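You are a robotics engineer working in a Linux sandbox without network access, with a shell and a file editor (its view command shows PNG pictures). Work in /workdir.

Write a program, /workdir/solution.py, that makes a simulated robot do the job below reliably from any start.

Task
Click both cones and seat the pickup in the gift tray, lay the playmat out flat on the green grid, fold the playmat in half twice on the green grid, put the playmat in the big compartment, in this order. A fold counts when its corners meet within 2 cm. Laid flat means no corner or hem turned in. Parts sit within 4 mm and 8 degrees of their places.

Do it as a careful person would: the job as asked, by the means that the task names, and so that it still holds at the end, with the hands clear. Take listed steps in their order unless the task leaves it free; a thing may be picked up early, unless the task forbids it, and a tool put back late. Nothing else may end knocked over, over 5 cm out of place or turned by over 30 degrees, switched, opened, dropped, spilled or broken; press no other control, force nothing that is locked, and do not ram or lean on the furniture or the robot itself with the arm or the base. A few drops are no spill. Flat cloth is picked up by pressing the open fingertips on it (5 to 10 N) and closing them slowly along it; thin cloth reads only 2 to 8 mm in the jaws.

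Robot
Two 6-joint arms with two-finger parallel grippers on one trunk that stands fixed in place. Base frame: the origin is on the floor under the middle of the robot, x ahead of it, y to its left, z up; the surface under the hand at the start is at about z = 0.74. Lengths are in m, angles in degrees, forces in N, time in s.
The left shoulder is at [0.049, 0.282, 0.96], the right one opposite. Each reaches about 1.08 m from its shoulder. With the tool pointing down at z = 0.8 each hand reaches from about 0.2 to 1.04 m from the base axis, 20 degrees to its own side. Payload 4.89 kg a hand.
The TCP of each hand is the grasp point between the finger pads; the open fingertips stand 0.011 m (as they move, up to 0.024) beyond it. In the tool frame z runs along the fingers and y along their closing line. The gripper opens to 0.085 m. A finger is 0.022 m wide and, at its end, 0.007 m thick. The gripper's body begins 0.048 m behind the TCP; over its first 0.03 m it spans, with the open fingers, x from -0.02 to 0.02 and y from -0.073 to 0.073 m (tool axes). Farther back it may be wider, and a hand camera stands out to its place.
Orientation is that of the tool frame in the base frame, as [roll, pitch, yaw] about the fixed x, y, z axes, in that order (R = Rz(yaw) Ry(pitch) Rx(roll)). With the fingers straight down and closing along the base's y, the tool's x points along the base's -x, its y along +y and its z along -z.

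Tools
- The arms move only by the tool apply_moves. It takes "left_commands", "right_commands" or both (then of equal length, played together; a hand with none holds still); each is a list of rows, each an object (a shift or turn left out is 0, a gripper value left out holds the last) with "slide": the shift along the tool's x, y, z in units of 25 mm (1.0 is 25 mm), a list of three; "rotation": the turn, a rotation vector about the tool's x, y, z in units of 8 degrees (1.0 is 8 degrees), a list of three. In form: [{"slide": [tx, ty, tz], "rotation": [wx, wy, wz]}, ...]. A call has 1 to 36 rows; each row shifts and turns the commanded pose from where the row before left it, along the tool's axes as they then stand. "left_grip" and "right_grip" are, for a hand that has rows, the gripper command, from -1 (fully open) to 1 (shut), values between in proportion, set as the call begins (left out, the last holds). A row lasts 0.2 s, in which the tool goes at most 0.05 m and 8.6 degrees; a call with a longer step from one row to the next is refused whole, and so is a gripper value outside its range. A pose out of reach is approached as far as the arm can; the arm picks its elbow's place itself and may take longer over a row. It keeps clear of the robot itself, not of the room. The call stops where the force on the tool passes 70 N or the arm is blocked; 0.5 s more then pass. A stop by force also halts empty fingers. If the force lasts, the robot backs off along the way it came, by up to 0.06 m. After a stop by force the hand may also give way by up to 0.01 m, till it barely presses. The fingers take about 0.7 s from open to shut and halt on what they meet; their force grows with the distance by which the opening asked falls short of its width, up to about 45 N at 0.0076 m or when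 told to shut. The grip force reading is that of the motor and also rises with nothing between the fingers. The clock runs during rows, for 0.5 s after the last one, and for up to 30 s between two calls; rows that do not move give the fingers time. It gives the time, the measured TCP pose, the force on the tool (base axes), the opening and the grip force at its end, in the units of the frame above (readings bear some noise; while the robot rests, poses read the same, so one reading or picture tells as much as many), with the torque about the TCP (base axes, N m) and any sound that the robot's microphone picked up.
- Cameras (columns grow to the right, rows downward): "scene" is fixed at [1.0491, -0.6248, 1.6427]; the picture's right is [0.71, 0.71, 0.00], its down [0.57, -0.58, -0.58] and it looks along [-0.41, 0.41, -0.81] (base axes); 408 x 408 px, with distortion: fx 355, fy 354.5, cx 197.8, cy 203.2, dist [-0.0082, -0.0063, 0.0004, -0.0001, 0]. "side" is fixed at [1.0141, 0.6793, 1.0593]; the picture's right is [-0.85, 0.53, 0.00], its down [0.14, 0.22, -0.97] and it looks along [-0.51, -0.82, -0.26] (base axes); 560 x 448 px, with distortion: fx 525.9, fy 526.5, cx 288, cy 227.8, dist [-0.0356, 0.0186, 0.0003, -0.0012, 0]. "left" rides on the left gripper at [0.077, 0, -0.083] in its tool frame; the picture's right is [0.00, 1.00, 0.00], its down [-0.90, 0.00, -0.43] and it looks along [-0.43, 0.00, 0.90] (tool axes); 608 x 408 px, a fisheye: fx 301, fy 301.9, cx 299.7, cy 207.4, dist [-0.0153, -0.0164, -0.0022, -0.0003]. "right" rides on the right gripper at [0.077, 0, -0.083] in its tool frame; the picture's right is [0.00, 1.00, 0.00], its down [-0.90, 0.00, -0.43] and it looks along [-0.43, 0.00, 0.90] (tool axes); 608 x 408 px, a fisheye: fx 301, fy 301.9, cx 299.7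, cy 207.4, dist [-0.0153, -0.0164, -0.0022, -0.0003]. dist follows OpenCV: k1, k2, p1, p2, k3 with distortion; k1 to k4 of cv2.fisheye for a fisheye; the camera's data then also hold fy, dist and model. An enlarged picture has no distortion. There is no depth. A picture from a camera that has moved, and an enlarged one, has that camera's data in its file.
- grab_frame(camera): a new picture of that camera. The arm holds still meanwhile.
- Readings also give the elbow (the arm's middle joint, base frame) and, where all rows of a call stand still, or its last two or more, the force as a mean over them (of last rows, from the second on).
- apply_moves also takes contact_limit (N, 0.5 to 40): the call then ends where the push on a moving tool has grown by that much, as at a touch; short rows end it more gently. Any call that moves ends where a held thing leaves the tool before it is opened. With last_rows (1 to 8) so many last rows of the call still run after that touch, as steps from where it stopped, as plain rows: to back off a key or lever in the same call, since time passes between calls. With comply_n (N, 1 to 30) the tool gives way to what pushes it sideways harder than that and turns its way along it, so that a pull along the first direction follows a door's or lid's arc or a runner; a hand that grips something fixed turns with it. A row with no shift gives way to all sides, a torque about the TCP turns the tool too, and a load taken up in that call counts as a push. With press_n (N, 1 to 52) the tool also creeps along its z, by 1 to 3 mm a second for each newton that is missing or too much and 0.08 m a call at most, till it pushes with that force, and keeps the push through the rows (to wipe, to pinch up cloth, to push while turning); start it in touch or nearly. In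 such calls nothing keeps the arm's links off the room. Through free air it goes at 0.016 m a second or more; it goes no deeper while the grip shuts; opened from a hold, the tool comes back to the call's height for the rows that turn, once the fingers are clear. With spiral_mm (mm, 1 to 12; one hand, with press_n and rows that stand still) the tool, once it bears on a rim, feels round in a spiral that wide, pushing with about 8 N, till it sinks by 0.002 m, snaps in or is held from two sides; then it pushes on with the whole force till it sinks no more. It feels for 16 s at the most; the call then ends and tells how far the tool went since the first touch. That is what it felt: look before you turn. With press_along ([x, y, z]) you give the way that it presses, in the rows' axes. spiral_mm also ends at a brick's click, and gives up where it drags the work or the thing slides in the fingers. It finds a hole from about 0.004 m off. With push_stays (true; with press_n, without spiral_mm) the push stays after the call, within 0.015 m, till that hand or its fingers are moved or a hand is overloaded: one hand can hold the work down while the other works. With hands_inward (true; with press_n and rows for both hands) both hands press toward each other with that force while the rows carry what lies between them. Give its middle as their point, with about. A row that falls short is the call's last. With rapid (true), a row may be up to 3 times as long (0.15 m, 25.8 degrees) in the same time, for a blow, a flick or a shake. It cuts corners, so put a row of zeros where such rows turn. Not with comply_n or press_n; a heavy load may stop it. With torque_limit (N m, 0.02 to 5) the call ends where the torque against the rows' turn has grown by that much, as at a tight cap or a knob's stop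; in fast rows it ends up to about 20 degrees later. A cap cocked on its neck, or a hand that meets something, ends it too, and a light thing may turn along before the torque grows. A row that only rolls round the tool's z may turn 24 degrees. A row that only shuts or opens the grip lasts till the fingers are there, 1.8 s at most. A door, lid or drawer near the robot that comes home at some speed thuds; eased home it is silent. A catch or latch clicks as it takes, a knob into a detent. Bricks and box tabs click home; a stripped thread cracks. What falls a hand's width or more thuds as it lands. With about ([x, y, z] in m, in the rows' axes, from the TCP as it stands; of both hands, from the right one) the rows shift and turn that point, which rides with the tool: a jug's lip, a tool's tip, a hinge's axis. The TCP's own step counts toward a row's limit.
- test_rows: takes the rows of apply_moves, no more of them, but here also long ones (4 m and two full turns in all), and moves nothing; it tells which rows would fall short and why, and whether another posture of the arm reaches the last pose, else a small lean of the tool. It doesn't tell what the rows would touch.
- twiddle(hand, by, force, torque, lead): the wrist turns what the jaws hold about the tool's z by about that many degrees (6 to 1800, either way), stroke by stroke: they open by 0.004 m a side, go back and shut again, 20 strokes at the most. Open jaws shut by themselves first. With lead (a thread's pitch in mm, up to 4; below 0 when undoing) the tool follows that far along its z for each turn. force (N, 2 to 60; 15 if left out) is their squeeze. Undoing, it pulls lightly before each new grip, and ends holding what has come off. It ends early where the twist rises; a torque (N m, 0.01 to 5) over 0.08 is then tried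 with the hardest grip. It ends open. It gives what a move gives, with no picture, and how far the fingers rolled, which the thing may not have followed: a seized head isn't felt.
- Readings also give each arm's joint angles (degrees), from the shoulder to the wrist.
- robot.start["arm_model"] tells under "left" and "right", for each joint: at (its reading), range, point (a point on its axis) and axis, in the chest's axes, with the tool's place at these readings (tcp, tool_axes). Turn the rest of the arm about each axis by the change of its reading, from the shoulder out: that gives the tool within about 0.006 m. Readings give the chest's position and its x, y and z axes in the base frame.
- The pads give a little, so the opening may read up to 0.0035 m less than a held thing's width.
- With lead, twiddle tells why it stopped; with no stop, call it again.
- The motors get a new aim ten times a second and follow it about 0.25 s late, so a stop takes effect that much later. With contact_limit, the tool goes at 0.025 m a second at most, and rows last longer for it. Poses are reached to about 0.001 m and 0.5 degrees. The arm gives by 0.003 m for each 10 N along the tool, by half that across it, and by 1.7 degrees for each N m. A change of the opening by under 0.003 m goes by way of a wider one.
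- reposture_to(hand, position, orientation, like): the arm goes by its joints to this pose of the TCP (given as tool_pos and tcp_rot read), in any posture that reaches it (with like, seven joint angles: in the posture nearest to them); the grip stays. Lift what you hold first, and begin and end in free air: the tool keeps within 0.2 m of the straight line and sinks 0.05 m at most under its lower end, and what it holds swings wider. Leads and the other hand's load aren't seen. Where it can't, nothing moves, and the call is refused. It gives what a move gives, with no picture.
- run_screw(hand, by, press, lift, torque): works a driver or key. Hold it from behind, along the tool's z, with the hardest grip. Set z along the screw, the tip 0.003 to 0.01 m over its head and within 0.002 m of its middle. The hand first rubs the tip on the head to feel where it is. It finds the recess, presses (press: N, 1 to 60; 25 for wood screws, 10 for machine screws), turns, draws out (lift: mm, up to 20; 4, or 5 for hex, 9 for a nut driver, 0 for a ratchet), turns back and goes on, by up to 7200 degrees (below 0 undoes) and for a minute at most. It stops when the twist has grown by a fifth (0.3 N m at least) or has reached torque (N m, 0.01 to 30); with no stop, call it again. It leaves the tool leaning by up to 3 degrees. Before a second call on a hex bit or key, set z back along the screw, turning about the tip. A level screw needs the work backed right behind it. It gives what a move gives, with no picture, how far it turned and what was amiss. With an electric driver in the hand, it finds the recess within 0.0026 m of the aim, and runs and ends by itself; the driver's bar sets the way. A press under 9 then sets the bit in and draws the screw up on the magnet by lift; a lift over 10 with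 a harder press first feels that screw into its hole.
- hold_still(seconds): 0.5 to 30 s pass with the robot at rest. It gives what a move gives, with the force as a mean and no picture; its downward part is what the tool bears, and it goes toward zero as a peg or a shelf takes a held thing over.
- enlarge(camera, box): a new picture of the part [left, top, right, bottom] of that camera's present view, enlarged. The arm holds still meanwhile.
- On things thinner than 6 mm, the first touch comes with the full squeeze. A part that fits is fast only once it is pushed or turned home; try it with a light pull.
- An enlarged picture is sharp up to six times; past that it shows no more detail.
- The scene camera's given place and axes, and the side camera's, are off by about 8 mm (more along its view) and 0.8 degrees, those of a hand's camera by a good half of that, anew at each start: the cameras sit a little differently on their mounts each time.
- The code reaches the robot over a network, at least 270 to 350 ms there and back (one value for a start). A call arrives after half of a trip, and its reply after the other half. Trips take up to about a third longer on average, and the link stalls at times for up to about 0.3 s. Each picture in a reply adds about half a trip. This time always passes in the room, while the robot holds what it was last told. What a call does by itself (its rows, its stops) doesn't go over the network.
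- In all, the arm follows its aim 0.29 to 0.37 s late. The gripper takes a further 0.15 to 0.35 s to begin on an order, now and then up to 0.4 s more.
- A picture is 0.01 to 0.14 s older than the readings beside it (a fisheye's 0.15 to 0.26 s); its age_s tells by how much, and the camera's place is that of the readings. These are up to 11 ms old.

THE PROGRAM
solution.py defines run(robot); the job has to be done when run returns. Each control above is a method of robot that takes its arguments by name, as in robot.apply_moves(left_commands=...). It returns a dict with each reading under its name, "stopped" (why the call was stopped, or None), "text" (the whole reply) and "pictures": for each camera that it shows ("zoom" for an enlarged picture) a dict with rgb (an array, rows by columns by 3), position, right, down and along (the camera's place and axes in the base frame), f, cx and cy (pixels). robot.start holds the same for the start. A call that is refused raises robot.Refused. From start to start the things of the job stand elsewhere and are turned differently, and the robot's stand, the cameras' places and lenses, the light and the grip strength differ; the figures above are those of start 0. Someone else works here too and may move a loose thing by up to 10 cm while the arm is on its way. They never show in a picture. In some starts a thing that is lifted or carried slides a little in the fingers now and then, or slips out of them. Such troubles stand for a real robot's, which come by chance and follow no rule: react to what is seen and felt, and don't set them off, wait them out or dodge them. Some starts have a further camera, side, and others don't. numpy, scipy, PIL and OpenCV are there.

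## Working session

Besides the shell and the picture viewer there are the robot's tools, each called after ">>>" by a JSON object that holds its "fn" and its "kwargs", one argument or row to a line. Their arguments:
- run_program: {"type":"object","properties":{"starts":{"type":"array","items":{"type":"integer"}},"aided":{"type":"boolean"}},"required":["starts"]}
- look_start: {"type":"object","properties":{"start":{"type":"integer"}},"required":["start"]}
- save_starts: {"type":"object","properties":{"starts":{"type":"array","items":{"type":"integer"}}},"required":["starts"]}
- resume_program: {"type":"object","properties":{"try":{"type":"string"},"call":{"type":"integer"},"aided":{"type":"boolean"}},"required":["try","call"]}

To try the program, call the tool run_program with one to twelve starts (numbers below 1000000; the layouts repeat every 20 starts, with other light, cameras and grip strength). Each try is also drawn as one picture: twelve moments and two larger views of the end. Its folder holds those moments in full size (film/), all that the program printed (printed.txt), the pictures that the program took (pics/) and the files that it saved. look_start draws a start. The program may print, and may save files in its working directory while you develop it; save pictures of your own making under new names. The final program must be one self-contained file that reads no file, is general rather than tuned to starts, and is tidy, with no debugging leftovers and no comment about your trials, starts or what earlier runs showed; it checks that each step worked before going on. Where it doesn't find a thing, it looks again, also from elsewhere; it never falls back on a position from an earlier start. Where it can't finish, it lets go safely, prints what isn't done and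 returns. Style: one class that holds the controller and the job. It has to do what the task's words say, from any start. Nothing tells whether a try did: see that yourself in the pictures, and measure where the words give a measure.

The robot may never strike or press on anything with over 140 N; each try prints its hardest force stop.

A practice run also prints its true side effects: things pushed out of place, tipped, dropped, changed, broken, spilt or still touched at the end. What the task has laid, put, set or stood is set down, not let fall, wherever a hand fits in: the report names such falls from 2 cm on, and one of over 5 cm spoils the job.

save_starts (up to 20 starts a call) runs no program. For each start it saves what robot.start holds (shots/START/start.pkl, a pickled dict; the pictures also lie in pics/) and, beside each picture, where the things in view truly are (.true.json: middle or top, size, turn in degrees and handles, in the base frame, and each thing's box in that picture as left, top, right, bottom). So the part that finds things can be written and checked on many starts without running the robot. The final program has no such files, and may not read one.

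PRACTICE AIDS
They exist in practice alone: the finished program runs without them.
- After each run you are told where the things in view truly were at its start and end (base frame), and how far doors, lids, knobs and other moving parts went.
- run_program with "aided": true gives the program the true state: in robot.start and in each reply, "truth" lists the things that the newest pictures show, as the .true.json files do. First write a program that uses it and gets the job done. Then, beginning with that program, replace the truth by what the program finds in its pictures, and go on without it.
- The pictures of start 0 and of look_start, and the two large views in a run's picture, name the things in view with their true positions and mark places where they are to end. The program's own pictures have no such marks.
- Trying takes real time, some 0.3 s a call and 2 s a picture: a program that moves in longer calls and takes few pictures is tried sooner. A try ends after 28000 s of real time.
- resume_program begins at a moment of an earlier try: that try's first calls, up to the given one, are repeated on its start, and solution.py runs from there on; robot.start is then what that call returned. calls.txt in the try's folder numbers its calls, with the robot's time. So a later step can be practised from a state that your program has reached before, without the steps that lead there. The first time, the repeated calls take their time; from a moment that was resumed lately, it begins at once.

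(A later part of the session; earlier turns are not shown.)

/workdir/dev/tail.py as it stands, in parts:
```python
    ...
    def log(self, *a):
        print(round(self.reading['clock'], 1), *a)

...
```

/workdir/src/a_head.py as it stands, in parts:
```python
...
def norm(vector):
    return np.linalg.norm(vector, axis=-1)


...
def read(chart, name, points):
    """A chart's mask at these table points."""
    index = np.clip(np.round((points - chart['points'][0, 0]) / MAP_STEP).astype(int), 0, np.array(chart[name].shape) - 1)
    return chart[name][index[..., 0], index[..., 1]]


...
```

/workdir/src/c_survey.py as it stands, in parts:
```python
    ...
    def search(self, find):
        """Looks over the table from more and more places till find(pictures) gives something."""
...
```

```bash
cd /workdir && cat > dev/a50.py <<'E'
import re,sys,glob,ast,numpy as np,itertools
run=sys.argv[1]
keys=sys.argv[2].split(',')
for d in sorted(glob.glob(f'runs/{run}_start*'),key=lambda s:int(s.split('start')[1])):
    L=open(d+'/log.txt').read().split('\n')
    print('==',d.split('_')[1],[l for l in L if l.startswith('VARIANT')][0][8:].replace("'",'')[-110:] if any(l.startswith('VARIANT') for l in L) else '')
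    for l in L:
        m=re.search(r'(\w+) TRUE (\[\[.*\]\]) (\S+)',l)
        if m and any(m.group(1).endswith(k) for k in keys):
            c=np.array(ast.literal_eval(m.group(2)))
            g={a+b:int(round(np.linalg.norm(c['ABCD'.index(a)]-c['ABCD'.index(b)]))) for a,b in itertools.combinations('ABCD',2)}
            print('  ',m.group(1),' '.join(f'{k}{v}' for k,v in g.items()),'z',c[:,2].tolist(),m.group(3))
        elif not m and any(k in l for k in keys):
            print('  ',l[:170])
E
python3 dev/a50.py 041 scan,flat,fold1,fold2,again,GIVE,FAILED
```

```text
== start20 offset: 0, tilt: 0, force2: 10, insetN: 0.012, open1: 0.044, tow: 0.06, across: 0, first: 0.015, insetC: 0.01}
   scan AB237 AC225 AD182 BC38 BD245 CD211 z [1, 1, 1, 1] 0.45
   STATE scan0 call 94 clock 180.7 wall 287
   180.7 flatness [ 0.559 -0.098 21.801] [0.337 0.195] 0.435 [0.066 0.061 0.018 0.   ] -0.001 -0.006
   scan AB245 AC256 AD297 BC93 BD305 CD221 z [1, 1, 1, 1] 0.66
   STATE scan1 call 102 clock 198.3 wall 319
   198.3 flatness [ 0.585 -0.128 18.498] [0.32  0.305] 0.638 [ 0.066  0.057  0.005 -0.001] -0.001 -0.028
   scan AB307 AC436 AD286 BC293 BD426 CD333 z [1, 7, 6, 1] 0.88
   STATE scan2 call 122 clock 244.2 wall 450
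   244.2 flatness [ 0.637 -0.132  2.842] [0.333 0.309] 0.876 [0.054 0.035 0.06  0.059] 0.015 -0.0
   scan AB360 AC465 AD284 BC296 BD438 CD334 z [1, 6, 6, 1] 0.96
   STATE scan3 call 130 clock 262.4 wall 477
   262.4 flatness [ 0.634 -0.126  1.92 ] [0.36 0.31] 0.955 [0.062 0.041 0.059 0.059] 0.021 -0.001
   scan AB356 AC470 AD288 BC294 BD450 CD357 z [1, 6, 7, 2] 1.0
   STATE scan4 call 138 clock 279.8 wall 504
   279.8 flatness [ 0.633 -0.13   3.691] [0.368 0.306] 0.988 [0.063 0.055 0.061 0.059] 0.022 0.006
   flat AB356 AC470 AD288 BC294 BD450 CD357 z [1, 6, 7, 2] 1.0
   fold1 AB13 AC306 AD296 BC295 BD285 CD11 z [2, 1, 1, 5] 0.52
   STATE fold1 call 162 clock 326.5 wall 631
   again AB16 AC308 AD298 BC293 BD283 CD11 z [3, 1, 1, 5] 0.51
   fold2 AB21 AC27 AD55 BC20 BD34 CD37 z [1, 1, 1, 1] 0.27
   STATE fold2 call 229 clock 445.2 wall 1001
== start22 , offset: 0, tilt: 0, force2: 10, insetN: 0.012, open1: 0.044, tow: 0.1, across: 0, first: None, insetC: 0.01}
   scan AB227 AC236 AD180 BC46 BD230 CD202 z [1, 1, 1, 1] 0.43
   STATE scan0 call 93 clock 184.6 wall 284
   184.6 flatness [ 0.581 -0.106 32.471] [0.333 0.192] 0.4 [0.062 0.059 0.    0.   ] -0.001 -0.007
   scan AB233 AC246 AD294 BC63 BD293 CD239 z [1, 1, 1, 1] 0.63
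   STATE scan1 call 101 clock 202.9 wall 319
   202.9 flatness [ 0.581 -0.129 19.573] [0.328 0.303] 0.603 [ 0.066  0.057 -0.     0.016] -0.001 -0.022
   scan AB307 AC436 AD292 BC294 BD420 CD318 z [1, 6, 1, 1] 0.87
   STATE scan2 call 121 clock 255.0 wall 472
   255.0 flatness [ 0.632 -0.132  2.403] [0.319 0.313] 0.865 [0.057 0.039 0.058 0.058] 0.017 -0.015
   scan AB360 AC464 AD289 BC297 BD434 CD323 z [1, 6, 1, 1] 0.96
   STATE scan3 call 129 clock 273.3 wall 501
   273.3 flatness [ 0.638 -0.129  3.366] [0.365 0.304] 0.942 [0.063 0.041 0.057 0.058] 0.019 0.001
   scan AB353 AC471 AD290 BC295 BD450 CD359 z [1, 6, 1, 1] 0.99
   STATE scan4 call 137 clock 291.6 wall 530
   291.6 flatness [ 0.63  -0.128  1.427] [0.36  0.313] 0.983 [0.064 0.055 0.059 0.058] 0.023 0.003
   flat AB353 AC471 AD290 BC295 BD450 CD359 z [1, 6, 1, 1] 0.99
   fold1 AB14 AC309 AD297 BC297 BD285 CD13 z [1, 1, 1, 3] 0.51
   STATE fold1 call 161 clock 339.4 wall 673
   again AB16 AC308 AD294 BC298 BD284 CD16 z [1, 1, 1, 3] 0.5
   fold2 AB173 AC177 AD29 BC151 BD149 CD150 z [1, 1, 1, 1] 0.34
   STATE fold2 call 213 clock 444.8 wall 1022
== start23 ffset: 0, tilt: 0, force2: 10, insetN: 0.012, open1: 0.044, tow: 0.06, across: 1, first: 0.002, insetC: 0.005}
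   scan AB273 AC363 AD218 BC92 BD214 CD265 z [8, 1, 1, 3] 0.57
   STATE scan0 call 91 clock 168.1 wall 275
   168.1 flatness [ 0.685  0.033 46.109] [0.365 0.215] 0.545 [0.065 0.061 0.035 0.009] -0.001 -0.003
   scan AB357 AC403 AD295 BC289 BD449 CD271 z [1, 1, 1, 3] 0.92
   STATE scan1 call 111 clock 216.8 wall 448
   216.8 flatness [  0.735  -0.036 -89.598] [0.355 0.304] 0.916 [0.032 0.058 0.064 0.06 ] -0.001 -0.006
   scan AB357 AC400 AD295 BC287 BD449 CD270 z [1, 1, 1, 3] 0.92
   STATE scan2 call 119 clock 232.5 wall 476
   232.5 flatness [  0.734  -0.034 -89.207] [0.356 0.302] 0.913 [0.029 0.057 0.065 0.059] -0.0 -0.006
   scan AB360 AC398 AD253 BC284 BD423 CD268 z [1, 1, 1, 3] 0.87
   STATE scan3 call 139 clock 281.8 wall 636
   281.8 flatness [ 0.751 -0.015 81.142] [0.36  0.292] 0.859 [0.066 0.045 0.032 0.058] -0.0 -0.023
   scan AB359 AC407 AD289 BC282 BD438 CD271 z [1, 1, 1, 3] 0.91
   STATE scan4 call 147 clock 299.3 wall 668
   299.3 flatness [ 0.747 -0.008 83.094] [0.36 0.3 ] 0.905 [0.066 0.058 0.037 0.059] -0.0 -0.004
   scan AB356 AC406 AD288 BC281 BD431 CD264 z [1, 1, 1, 3] 0.89
   STATE scan5 call 155 clock 315.4 wall 699
   315.4 flatness [ 0.748 -0.014 81.154] [0.356 0.294] 0.883 [0.066 0.053 0.034 0.059] -0.0 -0.002
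   scan AB357 AC406 AD285 BC288 BD434 CD265 z [1, 1, 1, 3] 0.9
   STATE scan6 call 172 clock 350.6 wall 752
   350.6 flatness [ 0.755 -0.03  79.461] [0.356 0.298] 0.886 [0.066 0.051 0.033 0.057] -0.0 0.007
   flat AB357 AC406 AD285 BC288 BD434 CD265 z [1, 1, 1, 3] 0.9
   fold1 AB6 AC287 AD296 BC286 BD293 CD34 z [1, 5, 1, 1] 0.51
   STATE fold1 call 196 clock 397.1 wall 896
   again AB5 AC293 AD300 BC292 BD299 CD40 z [1, 4, 1, 1] 0.53
   fold2 AB115 AC39 AD24 BC109 BD132 CD35 z [9, 1, 1, 1] 0.31
   STATE fold2 call 266 clock 523.5 wall 1408
== start24 offset: 0, tilt: 0, force2: 10, insetN: 0.012, open1: 0.044, tow: 0.12, across: 1, first: 0.015, insetC: 0.01}
   scan AB277 AC339 AD193 BC66 BD219 CD281 z [1, 2, 1, 1] 0.44
   STATE scan0 call 128 clock 239.9 wall 369
   239.9 flatness [ 0.589  0.005 41.91 ] [0.351 0.194] 0.408 [0.064 0.059 0.011 0.   ] -0.001 -0.029
   scan AB285 AC371 AD293 BC87 BD261 CD306 z [1, 1, 12, 1] 0.6
   STATE scan1 call 136 clock 257.2 wall 402
   257.2 flatness [ 0.587 -0.011 21.229] [0.316 0.302] 0.574 [0.066 0.056 0.019 0.012] -0.001 -0.026
   scan AB339 AC449 AD292 BC294 BD432 CD319 z [1, 1, 1, 1] 0.91
   STATE scan2 call 156 clock 301.2 wall 525
   301.2 flatness [ 0.614 -0.045  8.785] [0.345 0.304] 0.895 [0.057 0.04  0.058 0.058] 0.014 -0.007
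   scan AB339 AC459 AD293 BC295 BD454 CD360 z [1, 1, 1, 2] 0.98
   STATE scan3 call 164 clock 317.8 wall 550
   317.8 flatness [ 0.612 -0.048  8.746] [0.359 0.306] 0.964 [0.063 0.055 0.059 0.058] 0.015 -0.0
   scan AB360 AC467 AD293 BC294 BD458 CD356 z [1, 1, 1, 1] 1.0
   STATE scan4 call 172 clock 334.3 wall 575
   334.3 flatness [ 0.611 -0.048  9.118] [0.364 0.305] 0.986 [0.066 0.056 0.059 0.057] 0.023 -0.003
   flat AB360 AC467 AD293 BC294 BD458 CD356 z [1, 1, 1, 1] 1.0
   fold1 AB8 AC303 AD297 BC296 BD290 CD7 z [2, 1, 1, 3] 0.52
   STATE fold1 call 196 clock 377.9 wall 704
   again AB11 AC301 AD298 BC298 BD295 CD5 z [3, 1, 2, 5] 0.51
   fold2 AB24 AC41 AD42 BC21 BD45 CD42 z [1, 1, 1, 1] 0.28
   STATE fold2 call 266 clock 502.5 wall 1098
== start26  offset: 0, tilt: 0, force2: 10, insetN: 0.012, open1: 0.044, tow: 0.06, across: 0, first: None, insetC: 0.01}
   scan AB260 AC263 AD161 BC21 BD220 CD210 z [1, 1, 1, 2] 0.42
   STATE scan0 call 106 clock 193.9 wall 310
   193.9 flatness [ 0.612 -0.026 24.179] [0.35  0.181] 0.405 [0.062 0.059 0.024 0.   ] -0.001 -0.011
   scan AB267 AC293 AD293 BC84 BD278 CD214 z [1, 1, 1, 2] 0.64
   STATE scan1 call 114 clock 211.6 wall 347
   211.6 flatness [ 0.647 -0.074 18.181] [0.328 0.301] 0.619 [0.066 0.058 0.008 0.009] -0.001 -0.012
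   scan AB299 AC437 AD286 BC294 BD425 CD340 z [1, 2, 3, 2] 0.89
   STATE scan2 call 134 clock 261.6 wall 489
   261.6 flatness [ 0.667 -0.066 -4.199] [0.34  0.315] 0.881 [0.058 0.047 0.06  0.059] 0.021 -0.027
   scan AB358 AC468 AD281 BC297 BD443 CD346 z [1, 2, 3, 2] 0.98
   STATE scan3 call 142 clock 278.5 wall 517
   278.5 flatness [ 0.665 -0.063 -4.386] [0.368 0.308] 0.967 [0.064 0.053 0.059 0.059] 0.022 0.0
   scan AB354 AC459 AD295 BC294 BD463 CD356 z [1, 2, 3, 2] 0.98
   STATE scan4 call 150 clock 292.9 wall 539
   292.9 flatness [ 0.664 -0.06  -4.764] [0.362 0.304] 0.969 [0.062 0.061 0.06  0.059] 0.022 -0.006
   flat AB354 AC459 AD295 BC294 BD463 CD356 z [1, 2, 3, 2] 0.98
   again AB350 AC456 AD293 BC295 BD459 CD351 z [1, 2, 3, 2] 0.97
   fold1 AB18 AC314 AD300 BC296 BD283 CD21 z [1, 1, 1, 4] 0.5
   STATE fold1 call 203 clock 399.5 wall 812
   again AB19 AC316 AD298 BC297 BD280 CD24 z [1, 1, 1, 3] 0.5
   fold2 AB18 AC41 AD43 BC30 BD28 CD43 z [1, 1, 1, 1] 0.26
   STATE fold2 call 255 clock 493.5 wall 1131
== start27 offset: 0, tilt: 0, force2: 10, insetN: 0.012, open1: 0.044, tow: 0.1, across: 0, first: 0.002, insetC: 0.005}
   scan AB281 AC292 AD272 BC18 BD222 CD214 z [1, 1, 1, 3] 0.53
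   STATE scan0 call 101 clock 192.9 wall 296
   192.9 flatness [ 0.592 -0.123 23.552] [0.334 0.279] 0.505 [0.064 0.059 0.024 0.008] -0.001 -0.005
   scan AB288 AC303 AD299 BC33 BD243 CD221 z [1, 1, 1, 3] 0.6
   STATE scan1 call 109 clock 209.7 wall 358
   209.7 flatness [ 0.608 -0.134 23.302] [0.336 0.306] 0.574 [0.067 0.061 0.025 0.006] -0.001 -0.014
   scan AB315 AC444 AD295 BC293 BD430 CD331 z [1, 7, 1, 2] 0.91
   STATE scan2 call 129 clock 254.2 wall 480
   254.2 flatness [ 0.666 -0.171 -1.822] [0.332 0.315] 0.903 [0.055 0.038 0.06  0.058] 0.015 -0.024
   scan AB356 AC467 AD295 BC297 BD440 CD333 z [1, 7, 1, 2] 0.97
   STATE scan3 call 137 clock 271.1 wall 509
   271.1 flatness [ 0.671 -0.17  -0.707] [0.369 0.308] 0.967 [0.064 0.044 0.059 0.058] 0.019 -0.003
   scan AB353 AC472 AD293 BC297 BD453 CD359 z [1, 7, 1, 3] 1.0
   STATE scan4 call 145 clock 288.0 wall 537
   288.0 flatness [ 0.668 -0.171 -0.462] [0.369 0.31 ] 0.998 [0.065 0.058 0.06  0.057] 0.023 -0.007
   flat AB353 AC472 AD293 BC297 BD453 CD359 z [1, 7, 1, 3] 1.0
   fold1 AB13 AC308 AD300 BC297 BD289 CD9 z [2, 1, 1, 5] 0.52
   STATE fold1 call 169 clock 333.2 wall 668
   again AB9 AC300 AD291 BC294 BD285 CD10 z [2, 1, 1, 5] 0.49
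   fold2 AB4 AC31 AD54 BC33 BD57 CD27 z [2, 1, 1, 1] 0.27
   STATE fold2 call 239 clock 464.1 wall 1109
== start28 offset: 0, tilt: 0, force2: 10, insetN: 0.012, open1: 0.034, tow: 0.06, across: 1, first: 0.015, insetC: 0.01}
   scan AB284 AC329 AD194 BC73 BD250 CD249 z [1, 1, 1, 1] 0.56
   STATE scan0 call 94 clock 169.3 wall 266
   169.3 flatness [ 0.588 -0.098 38.998] [0.361 0.201] 0.542 [0.06  0.06  0.03  0.013] -0.001 -0.003
   scan AB287 AC348 AD269 BC98 BD275 CD248 z [1, 1, 1, 1] 0.7
   STATE scan1 call 102 clock 186.7 wall 298
   186.7 flatness [ 0.628 -0.124 39.705] [0.356 0.272] 0.671 [0.059 0.055 0.03  0.015] -0.001 -0.016
   scan AB308 AC422 AD282 BC231 BD380 CD312 z [8, 4, 1, 1] 0.71
   STATE scan2 call 122 clock 234.7 wall 477
   234.7 flatness [ 0.631 -0.117  0.424] [0.319 0.304] 0.709 [0.06  0.037 0.058 0.029] -0.001 -0.018
   scan AB353 AC418 AD229 BC244 BD410 CD326 z [1, 4, 2, 1] 0.76
   STATE scan3 call 142 clock 280.4 wall 624
   280.4 flatness [ 0.556 -0.177  1.782] [0.352 0.278] 0.762 [0.048 0.026 0.045 0.06 ] -0.001 0.013
   scan AB356 AC442 AD226 BC293 BD416 CD331 z [1, 3, 1, 1] 0.87
   STATE scan4 call 150 clock 295.8 wall 651
   295.8 flatness [ 0.545 -0.158  3.755] [0.358 0.3  ] 0.868 [0.05  0.03  0.055 0.055] -0.001 0.029
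   scan AB355 AC463 AD287 BC296 BD449 CD346 z [4, 4, 1, 2] 0.99
   STATE scan5 call 170 clock 337.5 wall 773
   337.5 flatness [ 0.589 -0.133 -3.265] [0.363 0.306] 0.983 [0.062 0.054 0.054 0.056] 0.021 -0.017
   scan AB354 AC468 AD293 BC297 BD455 CD355 z [4, 4, 1, 1] 1.0
   STATE scan6 call 186 clock 365.5 wall 816
   365.5 flatness [ 0.601 -0.146 -3.959] [0.366 0.307] 0.997 [0.063 0.058 0.059 0.056] 0.021 -0.017
   flat AB354 AC468 AD293 BC297 BD455 CD355 z [4, 4, 1, 1] 1.0
   fold1 AB10 AC306 AD295 BC298 BD287 CD11 z [4, 1, 1, 3] 0.51
   STATE fold1 call 210 clock 406.6 wall 958
   again AB13 AC306 AD292 BC294 BD279 CD14 z [1, 1, 1, 3] 0.51
   fold2 AB145 AC252 AD59 BC158 BD173 CD241 z [1, 1, 1, 1] 0.34
   STATE fold2 call 280 clock 518.5 wall 1427
== start29  offset: 0, tilt: 0, force2: 10, insetN: 0.012, open1: 0.034, tow: 0.12, across: 1, first: None, insetC: 0.01}
   scan AB274 AC356 AD223 BC98 BD247 CD268 z [1, 1, 9, 1] 0.51
   STATE scan0 call 98 clock 190.3 wall 296
   190.3 flatness [ 0.552 -0.055 38.229] [0.355 0.225] 0.481 [0.058 0.059 0.037 0.011] -0.001 -0.013
   scan AB274 AC382 AD234 BC118 BD251 CD293 z [1, 1, 8, 1] 0.55
   STATE scan1 call 106 clock 209.0 wall 362
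   209.0 flatness [ 0.552 -0.06  37.432] [0.355 0.237] 0.521 [0.057 0.058 0.036 0.01 ] -0.001 -0.012
   scan AB349 AC441 AD258 BC241 BD394 CD323 z [1, 11, 10, 1] 0.79
   STATE scan2 call 126 clock 256.6 wall 527
   256.6 flatness [  0.588  -0.084 -86.005] [0.364 0.261] 0.787 [0.049 0.051 0.066 0.039] -0.001 -0.002
   scan AB348 AC461 AD295 BC265 BD413 CD325 z [1, 11, 6, 1] 0.9
   STATE scan3 call 134 clock 274.8 wall 557
   274.8 flatness [  0.567  -0.068 -85.042] [0.368 0.294] 0.9 [0.054 0.051 0.065 0.045] -0.001 -0.017
   scan AB340 AC444 AD294 BC279 BD447 CD343 z [1, 13, 3, 1] 0.91
   STATE scan4 call 142 clock 291.4 wall 587
   291.4 flatness [  0.572  -0.074 -87.308] [0.358 0.297] 0.913 [0.056 0.052 0.064 0.059] -0.001 -0.011
   scan AB350 AC449 AD291 BC278 BD448 CD342 z [1, 13, 4, 1] 0.93
   STATE scan5 call 150 clock 306.0 wall 611
   306.0 flatness [  0.572  -0.076 -87.333] [0.359 0.296] 0.93 [0.056 0.052 0.064 0.058] -0.001 -0.009
   scan AB356 AC449 AD291 BC283 BD456 CD342 z [1, 12, 4, 1] 0.93
   STATE scan6 call 160 clock 324.9 wall 637
   324.9 flatness [  0.572  -0.076 -87.357] [0.359 0.296] 0.931 [0.058 0.056 0.065 0.058] -0.001 -0.009
   flat AB356 AC449 AD291 BC283 BD456 CD342 z [1, 12, 4, 1] 0.93
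   fold1 AB18 AC296 AD298 BC289 BD291 CD5 z [1, 14, 4, 1] 0.49
   STATE fold1 call 184 clock 366.6 wall 761
   again AB18 AC295 AD299 BC291 BD294 CD9 z [1, 13, 4, 1] 0.51
   fold2 AB37 AC25 AD38 BC21 BD69 CD50 z [1, 1, 7, 1] 0.29
   STATE fold2 call 236 clock 465.2 wall 1118
== start33 ffset: 0, tilt: 0, force2: 10, insetN: 0.012, open1: 0.034, tow: 0.06, across: 0, first: 0.002, insetC: 0.005}
   scan AB233 AC277 AD193 BC98 BD242 CD208 z [1, 1, 1, 1] 0.47
   STATE scan0 call 95 clock 180.6 wall 292
   180.6 flatness [ 0.553 -0.111 24.775] [0.333 0.213] 0.444 [ 0.066  0.059  0.021 -0.001] -0.001 -0.011
   scan AB243 AC303 AD293 BC145 BD310 CD213 z [1, 2, 1, 1] 0.63
   STATE scan1 call 103 clock 198.0 wall 349
   198.0 flatness [ 0.589 -0.145 22.511] [0.316 0.302] 0.601 [ 0.067  0.056  0.031 -0.   ] -0.001 -0.022
   scan AB289 AC429 AD294 BC289 BD427 CD339 z [1, 21, 1, 1] 0.89
   STATE scan2 call 123 clock 243.1 wall 477
   243.1 flatness [ 0.614 -0.179  2.186] [0.341 0.306] 0.871 [0.047 0.041 0.059 0.049] 0.016 -0.022
   scan AB346 AC461 AD292 BC291 BD446 CD350 z [1, 20, 1, 1] 0.98
   STATE scan3 call 131 clock 260.2 wall 507
   260.2 flatness [ 0.602 -0.176  3.933] [0.359 0.305] 0.968 [0.059 0.055 0.058 0.052] 0.021 -0.023
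   scan AB350 AC461 AD292 BC295 BD453 CD350 z [1, 14, 1, 1] 0.99
   STATE scan4 call 141 clock 280.8 wall 535
   280.8 flatness [ 0.601 -0.175  3.755] [0.359 0.306] 0.97 [0.059 0.054 0.058 0.055] 0.021 -0.023
   flat AB350 AC461 AD292 BC295 BD453 CD350 z [1, 14, 1, 1] 0.99
   fold1 AB9 AC301 AD297 BC294 BD290 CD7 z [2, 1, 1, 3] 0.51
   STATE fold1 call 165 clock 328.2 wall 661
   again AB10 AC305 AD297 BC298 BD290 CD10 z [2, 1, 1, 3] 0.51
   fold2 AB27 AC26 AD51 BC11 BD64 CD54 z [1, 2, 1, 1] 0.28
   STATE fold2 call 235 clock 450.2 wall 1089
== start36  offset: 0, tilt: 0, force2: 10, insetN: 0.012, open1: 0.034, tow: 0.1, across: 0, first: 0.015, insetC: 0.01}
   scan AB277 AC287 AD124 BC43 BD260 CD250 z [1, 1, 1, 1] 0.48
   STATE scan0 call 91 clock 178.2 wall 286
   178.2 flatness [ 0.627 -0.004 34.04 ] [0.355 0.176] 0.464 [0.061 0.059 0.031 0.005] -0.001 0.0
   scan AB294 AC353 AD294 BC105 BD296 CD254 z [1, 1, 1, 1] 0.75
   STATE scan1 call 100 clock 199.6 wall 329
   199.6 flatness [ 0.651 -0.023 23.253] [0.333 0.305] 0.739 [0.065 0.057 0.031 0.023] -0.001 -0.001
   scan AB306 AC433 AD293 BC292 BD422 CD317 z [1, 2, 1, 1] 0.87
   STATE scan2 call 120 clock 245.6 wall 463
   245.6 flatness [ 0.68  -0.028  1.802] [0.319 0.311] 0.859 [0.055 0.04  0.058 0.058] 0.019 -0.018
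   scan AB360 AC464 AD291 BC296 BD434 CD321 z [1, 2, 1, 1] 0.95
   STATE scan3 call 128 clock 264.1 wall 494
   264.1 flatness [ 0.682 -0.022  0.999] [0.36  0.309] 0.941 [0.063 0.042 0.058 0.057] 0.019 -0.001
   scan AB353 AC470 AD292 BC295 BD450 CD356 z [1, 2, 1, 1] 0.99
   STATE scan4 call 136 clock 281.9 wall 521
   281.9 flatness [ 0.679 -0.027  2.718] [0.367 0.306] 0.984 [0.064 0.054 0.059 0.057] 0.022 -0.002
   scan AB352 AC469 AD298 BC295 BD458 CD360 z [1, 2, 1, 1] 1.0
   STATE scan5 call 146 clock 301.3 wall 547
   301.3 flatness [ 0.685 -0.034  2.845] [0.364 0.309] 0.993 [0.063 0.057 0.06  0.058] 0.022 0.009
   flat AB352 AC469 AD298 BC295 BD458 CD360 z [1, 2, 1, 1] 1.0
   fold1 AB12 AC301 AD299 BC294 BD292 CD3 z [3, 1, 1, 3] 0.52
   STATE fold1 call 170 clock 345.1 wall 677
   again AB13 AC307 AD297 BC296 BD286 CD11 z [2, 1, 1, 3] 0.52
   fold2 AB37 AC48 AD36 BC35 BD2 CD36 z [1, 2, 1, 1] 0.27
   STATE fold2 call 240 clock 468.0 wall 1077
== start38  offset: 0, tilt: 0, force2: 10, insetN: 0.012, open1: 0.034, tow: 0.06, across: 1, first: None, insetC: 0.01}
   scan AB318 AC345 AD202 BC69 BD278 CD261 z [3, 1, 1, 1] 0.58
   STATE scan0 call 88 clock 164.4 wall 260
   164.4 flatness [ 0.542 -0.088 43.485] [0.352 0.21 ] 0.556 [0.061 0.06  0.033 0.007] -0.001 -0.008
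   scan AB357 AC385 AD252 BC281 BD424 CD261 z [1, 5, 1, 1] 0.82
   STATE scan1 call 108 clock 214.7 wall 451
   214.7 flatness [ 0.587 -0.106 84.958] [0.356 0.287] 0.818 [0.066 0.048 0.023 0.057] -0.0 -0.024
   scan AB360 AC399 AD293 BC285 BD442 CD260 z [1, 5, 1, 1] 0.9
   STATE scan2 call 116 clock 233.4 wall 481
   233.4 flatness [ 0.576 -0.094 83.845] [0.361 0.3  ] 0.891 [0.066 0.056 0.028 0.057] -0.0 -0.024
   scan AB320 AC448 AD291 BC295 BD432 CD336 z [1, 5, 1, 1] 0.91
   STATE scan3 call 136 clock 284.6 wall 628
   284.6 flatness [ 0.573 -0.134  2.639] [0.337 0.312] 0.909 [0.055 0.04  0.059 0.058] 0.02 -0.013
   scan AB361 AC471 AD289 BC297 BD443 CD341 z [1, 5, 1, 1] 0.98
   STATE scan4 call 144 clock 301.8 wall 656
   301.8 flatness [ 0.576 -0.132  3.089] [0.371 0.307] 0.972 [0.065 0.045 0.057 0.059] 0.023 -0.006
   scan AB359 AC473 AD290 BC297 BD453 CD358 z [1, 5, 1, 1] 1.0
   STATE scan5 call 152 clock 319.7 wall 686
   319.7 flatness [ 0.575 -0.132  3.013] [0.372 0.308] 0.994 [0.064 0.056 0.06  0.059] 0.023 -0.003
   flat AB359 AC473 AD290 BC297 BD453 CD358 z [1, 5, 1, 1] 1.0
   fold1 AB17 AC308 AD298 BC300 BD290 CD10 z [2, 1, 1, 4] 0.51
   STATE fold1 call 176 clock 366.1 wall 833
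   again AB13 AC305 AD296 BC294 BD285 CD9 z [1, 1, 2, 4] 0.51
   fold2 AB116 AC230 AD45 BC161 BD143 CD224 z [1, 1, 3, 1] 0.33
   STATE fold2 call 228 clock 462.3 wall 1172
== start39 ffset: 0, tilt: 0, force2: 10, insetN: 0.012, open1: 0.034, tow: 0.12, across: 1, first: 0.002, insetC: 0.005}
   scan AB307 AC285 AD216 BC52 BD273 CD223 z [1, 1, 1, 2] 0.57
   STATE scan0 call 128 clock 244.3 wall 362
   244.3 flatness [ 0.658 -0.084 27.759] [0.349 0.24 ] 0.561 [0.067 0.06  0.023 0.009] -0.001 0.004
   scan AB311 AC295 AD291 BC77 BD303 CD230 z [1, 1, 1, 2] 0.71
   STATE scan1 call 136 clock 261.5 wall 390
   261.5 flatness [ 0.678 -0.109 23.698] [0.346 0.305] 0.699 [0.068 0.059 0.015 0.018] -0.001 -0.015
   scan AB315 AC438 AD285 BC292 BD421 CD322 z [1, 1, 7, 2] 0.89
   STATE scan2 call 156 clock 307.6 wall 520
   307.6 flatness [ 0.71  -0.12  -5.194] [0.332 0.32 ] 0.896 [0.055 0.043 0.057 0.059] 0.019 -0.02
   scan AB359 AC462 AD283 BC295 BD435 CD329 z [1, 1, 6, 3] 0.96
   STATE scan3 call 164 clock 324.4 wall 545
   324.4 flatness [ 0.713 -0.12  -3.209] [0.371 0.31 ] 0.968 [0.065 0.048 0.056 0.059] 0.021 -0.003
   scan AB353 AC466 AD283 BC295 BD447 CD354 z [1, 1, 5, 3] 0.99
   STATE scan4 call 172 clock 340.6 wall 567
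   340.6 flatness [ 0.708 -0.121 -3.419] [0.371 0.311] 0.994 [0.064 0.056 0.056 0.059] 0.023 -0.008
   flat AB353 AC466 AD283 BC295 BD447 CD354 z [1, 1, 5, 3] 0.99
   fold1 AB17 AC311 AD290 BC296 BD275 CD26 z [1, 1, 1, 5] 0.51
   STATE fold1 call 196 clock 389.5 wall 717
   again AB17 AC311 AD294 BC294 BD277 CD20 z [1, 1, 1, 5] 0.51
   fold2 AB19 AC45 AD49 BC32 BD45 CD24 z [1, 1, 1, 1] 0.28
   STATE fold2 call 263 clock 507.5 wall 1076
```

```bash
cd /workdir; for s in 20 22 24 27 36; do echo == $s; sed -n '/STATE fold1/,/STATE fold2/p' runs/041_start$s/log.txt | grep -E 'pinched (l|r)|overhang|fold plan|_tent|_hang|_laid|standing' | sed -E 's/call [0-9]+ pic [0-9]+ //; s/\[0\.[0-9]+, -?0\.[0-9]+, 0\.[0-9]+, [^]]*\] F//' | cut -c1-150; done; ls runs/041_start24/x_*
```

```text
== 20
326.5 fold plan 184 180 (-0.01, 0, np.float64(180.0))
342.8 pinched left  [-0.8, -0.7, 2.5] w 0.0038 gf 9.9 []
362.0 pinched right  [-0.2, -0.4, -0.1] w 0.0001 gf 0.0 []
391.9 fold plan 184 180 (-0.01, 0, np.float64(180.0))
408.9 pinched left  [1.3, -0.2, 0.2] w 0.0034 gf 28.7 []
421.9 pinched right  [-0.6, -0.4, 0.2] w 0.0037 gf 28.8 []
424.4 19_tent TRUE [[686, -209, 2], [672, -203, 1], [443, -197, 1], [460, -197, 4]] 0.41
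424.4 overhang {'left': [122.0, 129.0], 'right': [123.0, 128.0]} [0.0034, 0.0037]
429.5 20_hang TRUE [[691, -219, 27], [675, -206, 39], [668, -195, 21], [667, -199, 49]] 0.08
434.1 21_laid TRUE [[636, -226, 1], [618, -217, 1], [629, -199, 1], [592, -194, 1]] 0.26
440.8 standing [[0.638, -0.225, 0.001], [0.619, -0.216, 0.001], [0.63, -0.199, 0.001], [0.593, -0.194, 0.001]]
== 22
339.4 fold plan 183 180 (-0.01, 0, np.float64(180.0))
360.7 pinched left  [-0.6, -0.9, 0.2] w 0.0022 gf 36.5 []
360.7 pinched right  [-0.2, 0.7, -0.1] w 0.0025 gf 19.5 []
363.4 14_tent TRUE [[697, -217, 3], [690, -207, 1], [429, -189, 1], [445, -196, 3]] 0.43
363.4 overhang {'left': [130.0, 146.0], 'right': [141.0, 134.0]} [0.0022, 0.0025]
397.1 fold plan 177 180 (-0.01, 0, np.float64(180.0))
421.3 pinched left  [-1.1, -0.8, 0.7] w 0.0022 gf 17.3 []
421.3 pinched right  [0.3, -0.1, 0.0] w 0.0024 gf 17.1 []
423.9 18_tent TRUE [[692, -224, 1], [705, -206, 1], [436, -176, 1], [450, -187, 3]] 0.46
423.9 overhang {'left': [131.0, 143.0], 'right': [138.0, 136.0]} [0.0022, 0.0024]
429.1 19_hang TRUE [[677, -224, 29], [697, -104, 1], [563, -62, 2], [677, -187, 24]] 0.18
433.7 20_laid TRUE [[630, -225, 1], [697, -65, 6], [547, -68, 1], [627, -195, 1]] 0.31
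440.4 standing [[0.631, -0.224, 0.001], [0.698, -0.064, 0.001], [0.547, -0.068, 0.001], [0.627, -0.195, 0.001]]
== 24
377.9 fold plan 183 180 (-0.01, 0, np.float64(180.0))
398.1 pinched left  [0.5, 0.1, 0.5] w 0.0026 gf 4.4 []
415.1 pinched right  [-0.1, -0.4, -0.5] w 0.002 gf 8.9 []
417.5 15_tent TRUE [[692, -116, 2], [694, -105, 1], [438, -105, 1], [447, -108, 3]] 0.44
417.5 overhang {'left': [128.0, 134.0], 'right': [127.0, 133.0]} [0.0026, 0.002]
447.5 fold plan 183 180 (-0.01, 0, np.float64(180.0))
468.1 pinched left  [-0.6, -0.6, 0.5] w 0.0023 gf 17.6 []
480.8 pinched right  [-0.4, 0.3, -0.1] w 0.0072 gf 32.4 []
483.2 20_tent TRUE [[698, -106, 2], [700, -93, 1], [451, -95, 2], [464, -99, 4]] 0.41
483.2 overhang {'left': [123.0, 132.0], 'right': [122.0, 132.0]} [0.0023, 0.0072]
487.8 21_hang TRUE [[688, -110, 25], [686, -94, 18], [666, -80, 25], [651, -97, 42]] 0.11
492.2 22_laid TRUE [[636, -120, 1], [642, -97, 1], [630, -79, 1], [598, -104, 1]] 0.27
498.3 standing [[0.632, -0.121, 0.001], [0.639, -0.098, 0.001], [0.629, -0.08, 0.001], [0.594, -0.104, 0.001]]
== 27
333.2 fold plan 183 180 (-0.01, 0, np.float64(180.0))
355.6 pinched left  [-0.5, 0.0, 1.2] w 0.0027 gf 40.1 []
367.9 pinched right  [0.0, 0.2, -0.3] w 0.0023 gf 31.5 []
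370.5 15_tent TRUE [[745, -271, 2], [747, -263, 1], [493, -259, 1], [507, -262, 6]] 0.44
370.5 overhang {'left': [132.0, 140.0], 'right': [128.0, 132.0]} [0.0022, 0.0023]
401.6 fold plan 182 180 (-0.01, 0, np.float64(180.0))
423.2 pinched left  [0.2, 0.1, -0.1] w 0.0023 gf 30.5 []
441.1 pinched right  [0.0, 1.5, -0.4] w 0.0029 gf 8.2 []
443.7 20_tent TRUE [[746, -251, 2], [742, -248, 1], [503, -257, 1], [514, -259, 5]] 0.39
443.7 overhang {'left': [127.0, 156.0], 'right': [123.0, 127.0]} [0.0023, 0.0029]
448.7 21_hang TRUE [[748, -236, 27], [737, -234, 18], [707, -244, 24], [704, -263, 65]] 0.11
453.3 22_laid TRUE [[688, -249, 2], [690, -246, 1], [658, -246, 1], [637, -263, 1]] 0.25
459.7 standing [[0.689, -0.249, 0.002], [0.691, -0.246, 0.001], [0.658, -0.246, 0.001], [0.637, -0.263, 0.001]]
== 36
345.1 fold plan 184 180 (-0.01, 0, np.float64(180.0))
363.2 pinched left  [0.3, -0.4, -0.4] w 0.004 gf 22.7 []
378.1 pinched right  [0.0, 1.6, 0.3] w 0.0027 gf 22.7 []
380.7 18_tent TRUE [[747, -114, 2], [742, -103, 1], [499, -111, 1], [514, -115, 3]] 0.43
380.7 overhang {'left': [124.0, 133.0], 'right': [123.0, 131.0]} [0.004, 0.0027]
412.7 fold plan 185 180 (-0.01, 0, np.float64(180.0))
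430.7 pinched left  [0.2, 0.2, 0.0] w 0.003 gf 22.8 []
444.4 pinched right  [-0.9, 0.0, -0.3] w 0.0032 gf 23.0 []
447.1 23_tent TRUE [[736, -115, 2], [728, -104, 1], [508, -109, 1], [517, -112, 3]] 0.4
447.1 overhang {'left': [124.0, 129.0], 'right': [121.0, 120.0]} [0.003, 0.0032]
452.3 24_hang TRUE [[741, -105, 42], [746, -89, 61], [723, -87, 21], [721, -97, 39]] 0.1
456.9 25_laid TRUE [[668, -129, 1], [655, -91, 2], [687, -78, 1], [654, -92, 1]] 0.26
463.6 standing [[0.673, -0.123, 0.001], [0.655, -0.091, 0.002], [0.687, -0.077, 0.001], [0.654, -0.092, 0.001]]
runs/041_start24/x_01_scan.png
runs/041_start24/x_02_scan.png
runs/041_start24/x_03_down.png
runs/041_start24/x_04_scan.png
runs/041_start24/x_05_scan.png
runs/041_start24/x_06_scan.png
runs/041_start24/x_07_pinched.png
runs/041_start24/x_08_tent.png
runs/041_start24/x_09_hang.png
runs/041_start24/x_10_laid.png
runs/041_start24/x_11_free.png
runs/041_start24/x_12_fold1.png
runs/041_start24/x_13_first.png
runs/041_start24/x_14_pinched.png
runs/041_start24/x_15_tent.png
runs/041_start24/x_16_back.png
runs/041_start24/x_17_again.png
runs/041_start24/x_18_first.png
runs/041_start24/x_19_pinched.png
runs/041_start24/x_20_tent.png
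runs/041_start24/x_21_hang.png
runs/041_start24/x_22_laid.png
runs/041_start24/x_23_standing.png
runs/041_start24/x_24_fold2.png
runs/041_start24/x_25_regripped.png
runs/041_start24/x_26_carried.png
runs/041_start24/x_27_laid.png
runs/041_start24/x_28_free.png
runs/041_start24/x_99_end.png
```

```bash
cd /workdir && cat dev/crop.py; python3 dev/crop.py view/a.png 4 400 runs/041_start24/x_{06_scan,09_hang,12_fold1,14_pinched,15_tent,19_pinched,20_tent,21_hang,22_laid,23_standing,24_fold2,99_end}.png
```

```text
import sys,cv2,numpy as np
out,cols,size=sys.argv[1],int(sys.argv[2]),int(sys.argv[3])
tiles=[]
for f in sys.argv[4:]:
    im=cv2.imread(f)
    if im is None: im=np.zeros((size,size,3),np.uint8)
    elif im.shape[:2]!=(608,608):
        m=(im[...,2]>250)&(im[...,1]<5)&(im[...,0]<5)
        if m.any():
            v,u=np.nonzero(m); cv,cu=(v.min()+v.max())//2,(u.min()+u.max())//2; r=max(np.ptp(v),np.ptp(u))//2+18
            im=cv2.copyMakeBorder(im,r,r,r,r,0)[cv:cv+2*r,cu:cu+2*r]
    im=cv2.resize(im,(size,size),interpolation=cv2.INTER_AREA if im.shape[0]>size else cv2.INTER_CUBIC)
    cv2.putText(im,f.split('start')[-1].replace('/x_',' ')[:-4],(2,11),0,0.4,(255,0,255))
    tiles.append(im)
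while len(tiles)%cols: tiles.append(tiles[0]*0)
cv2.imwrite(out,np.vstack([np.hstack(tiles[i:i+cols]) for i in range(0,len(tiles),cols)]))
```

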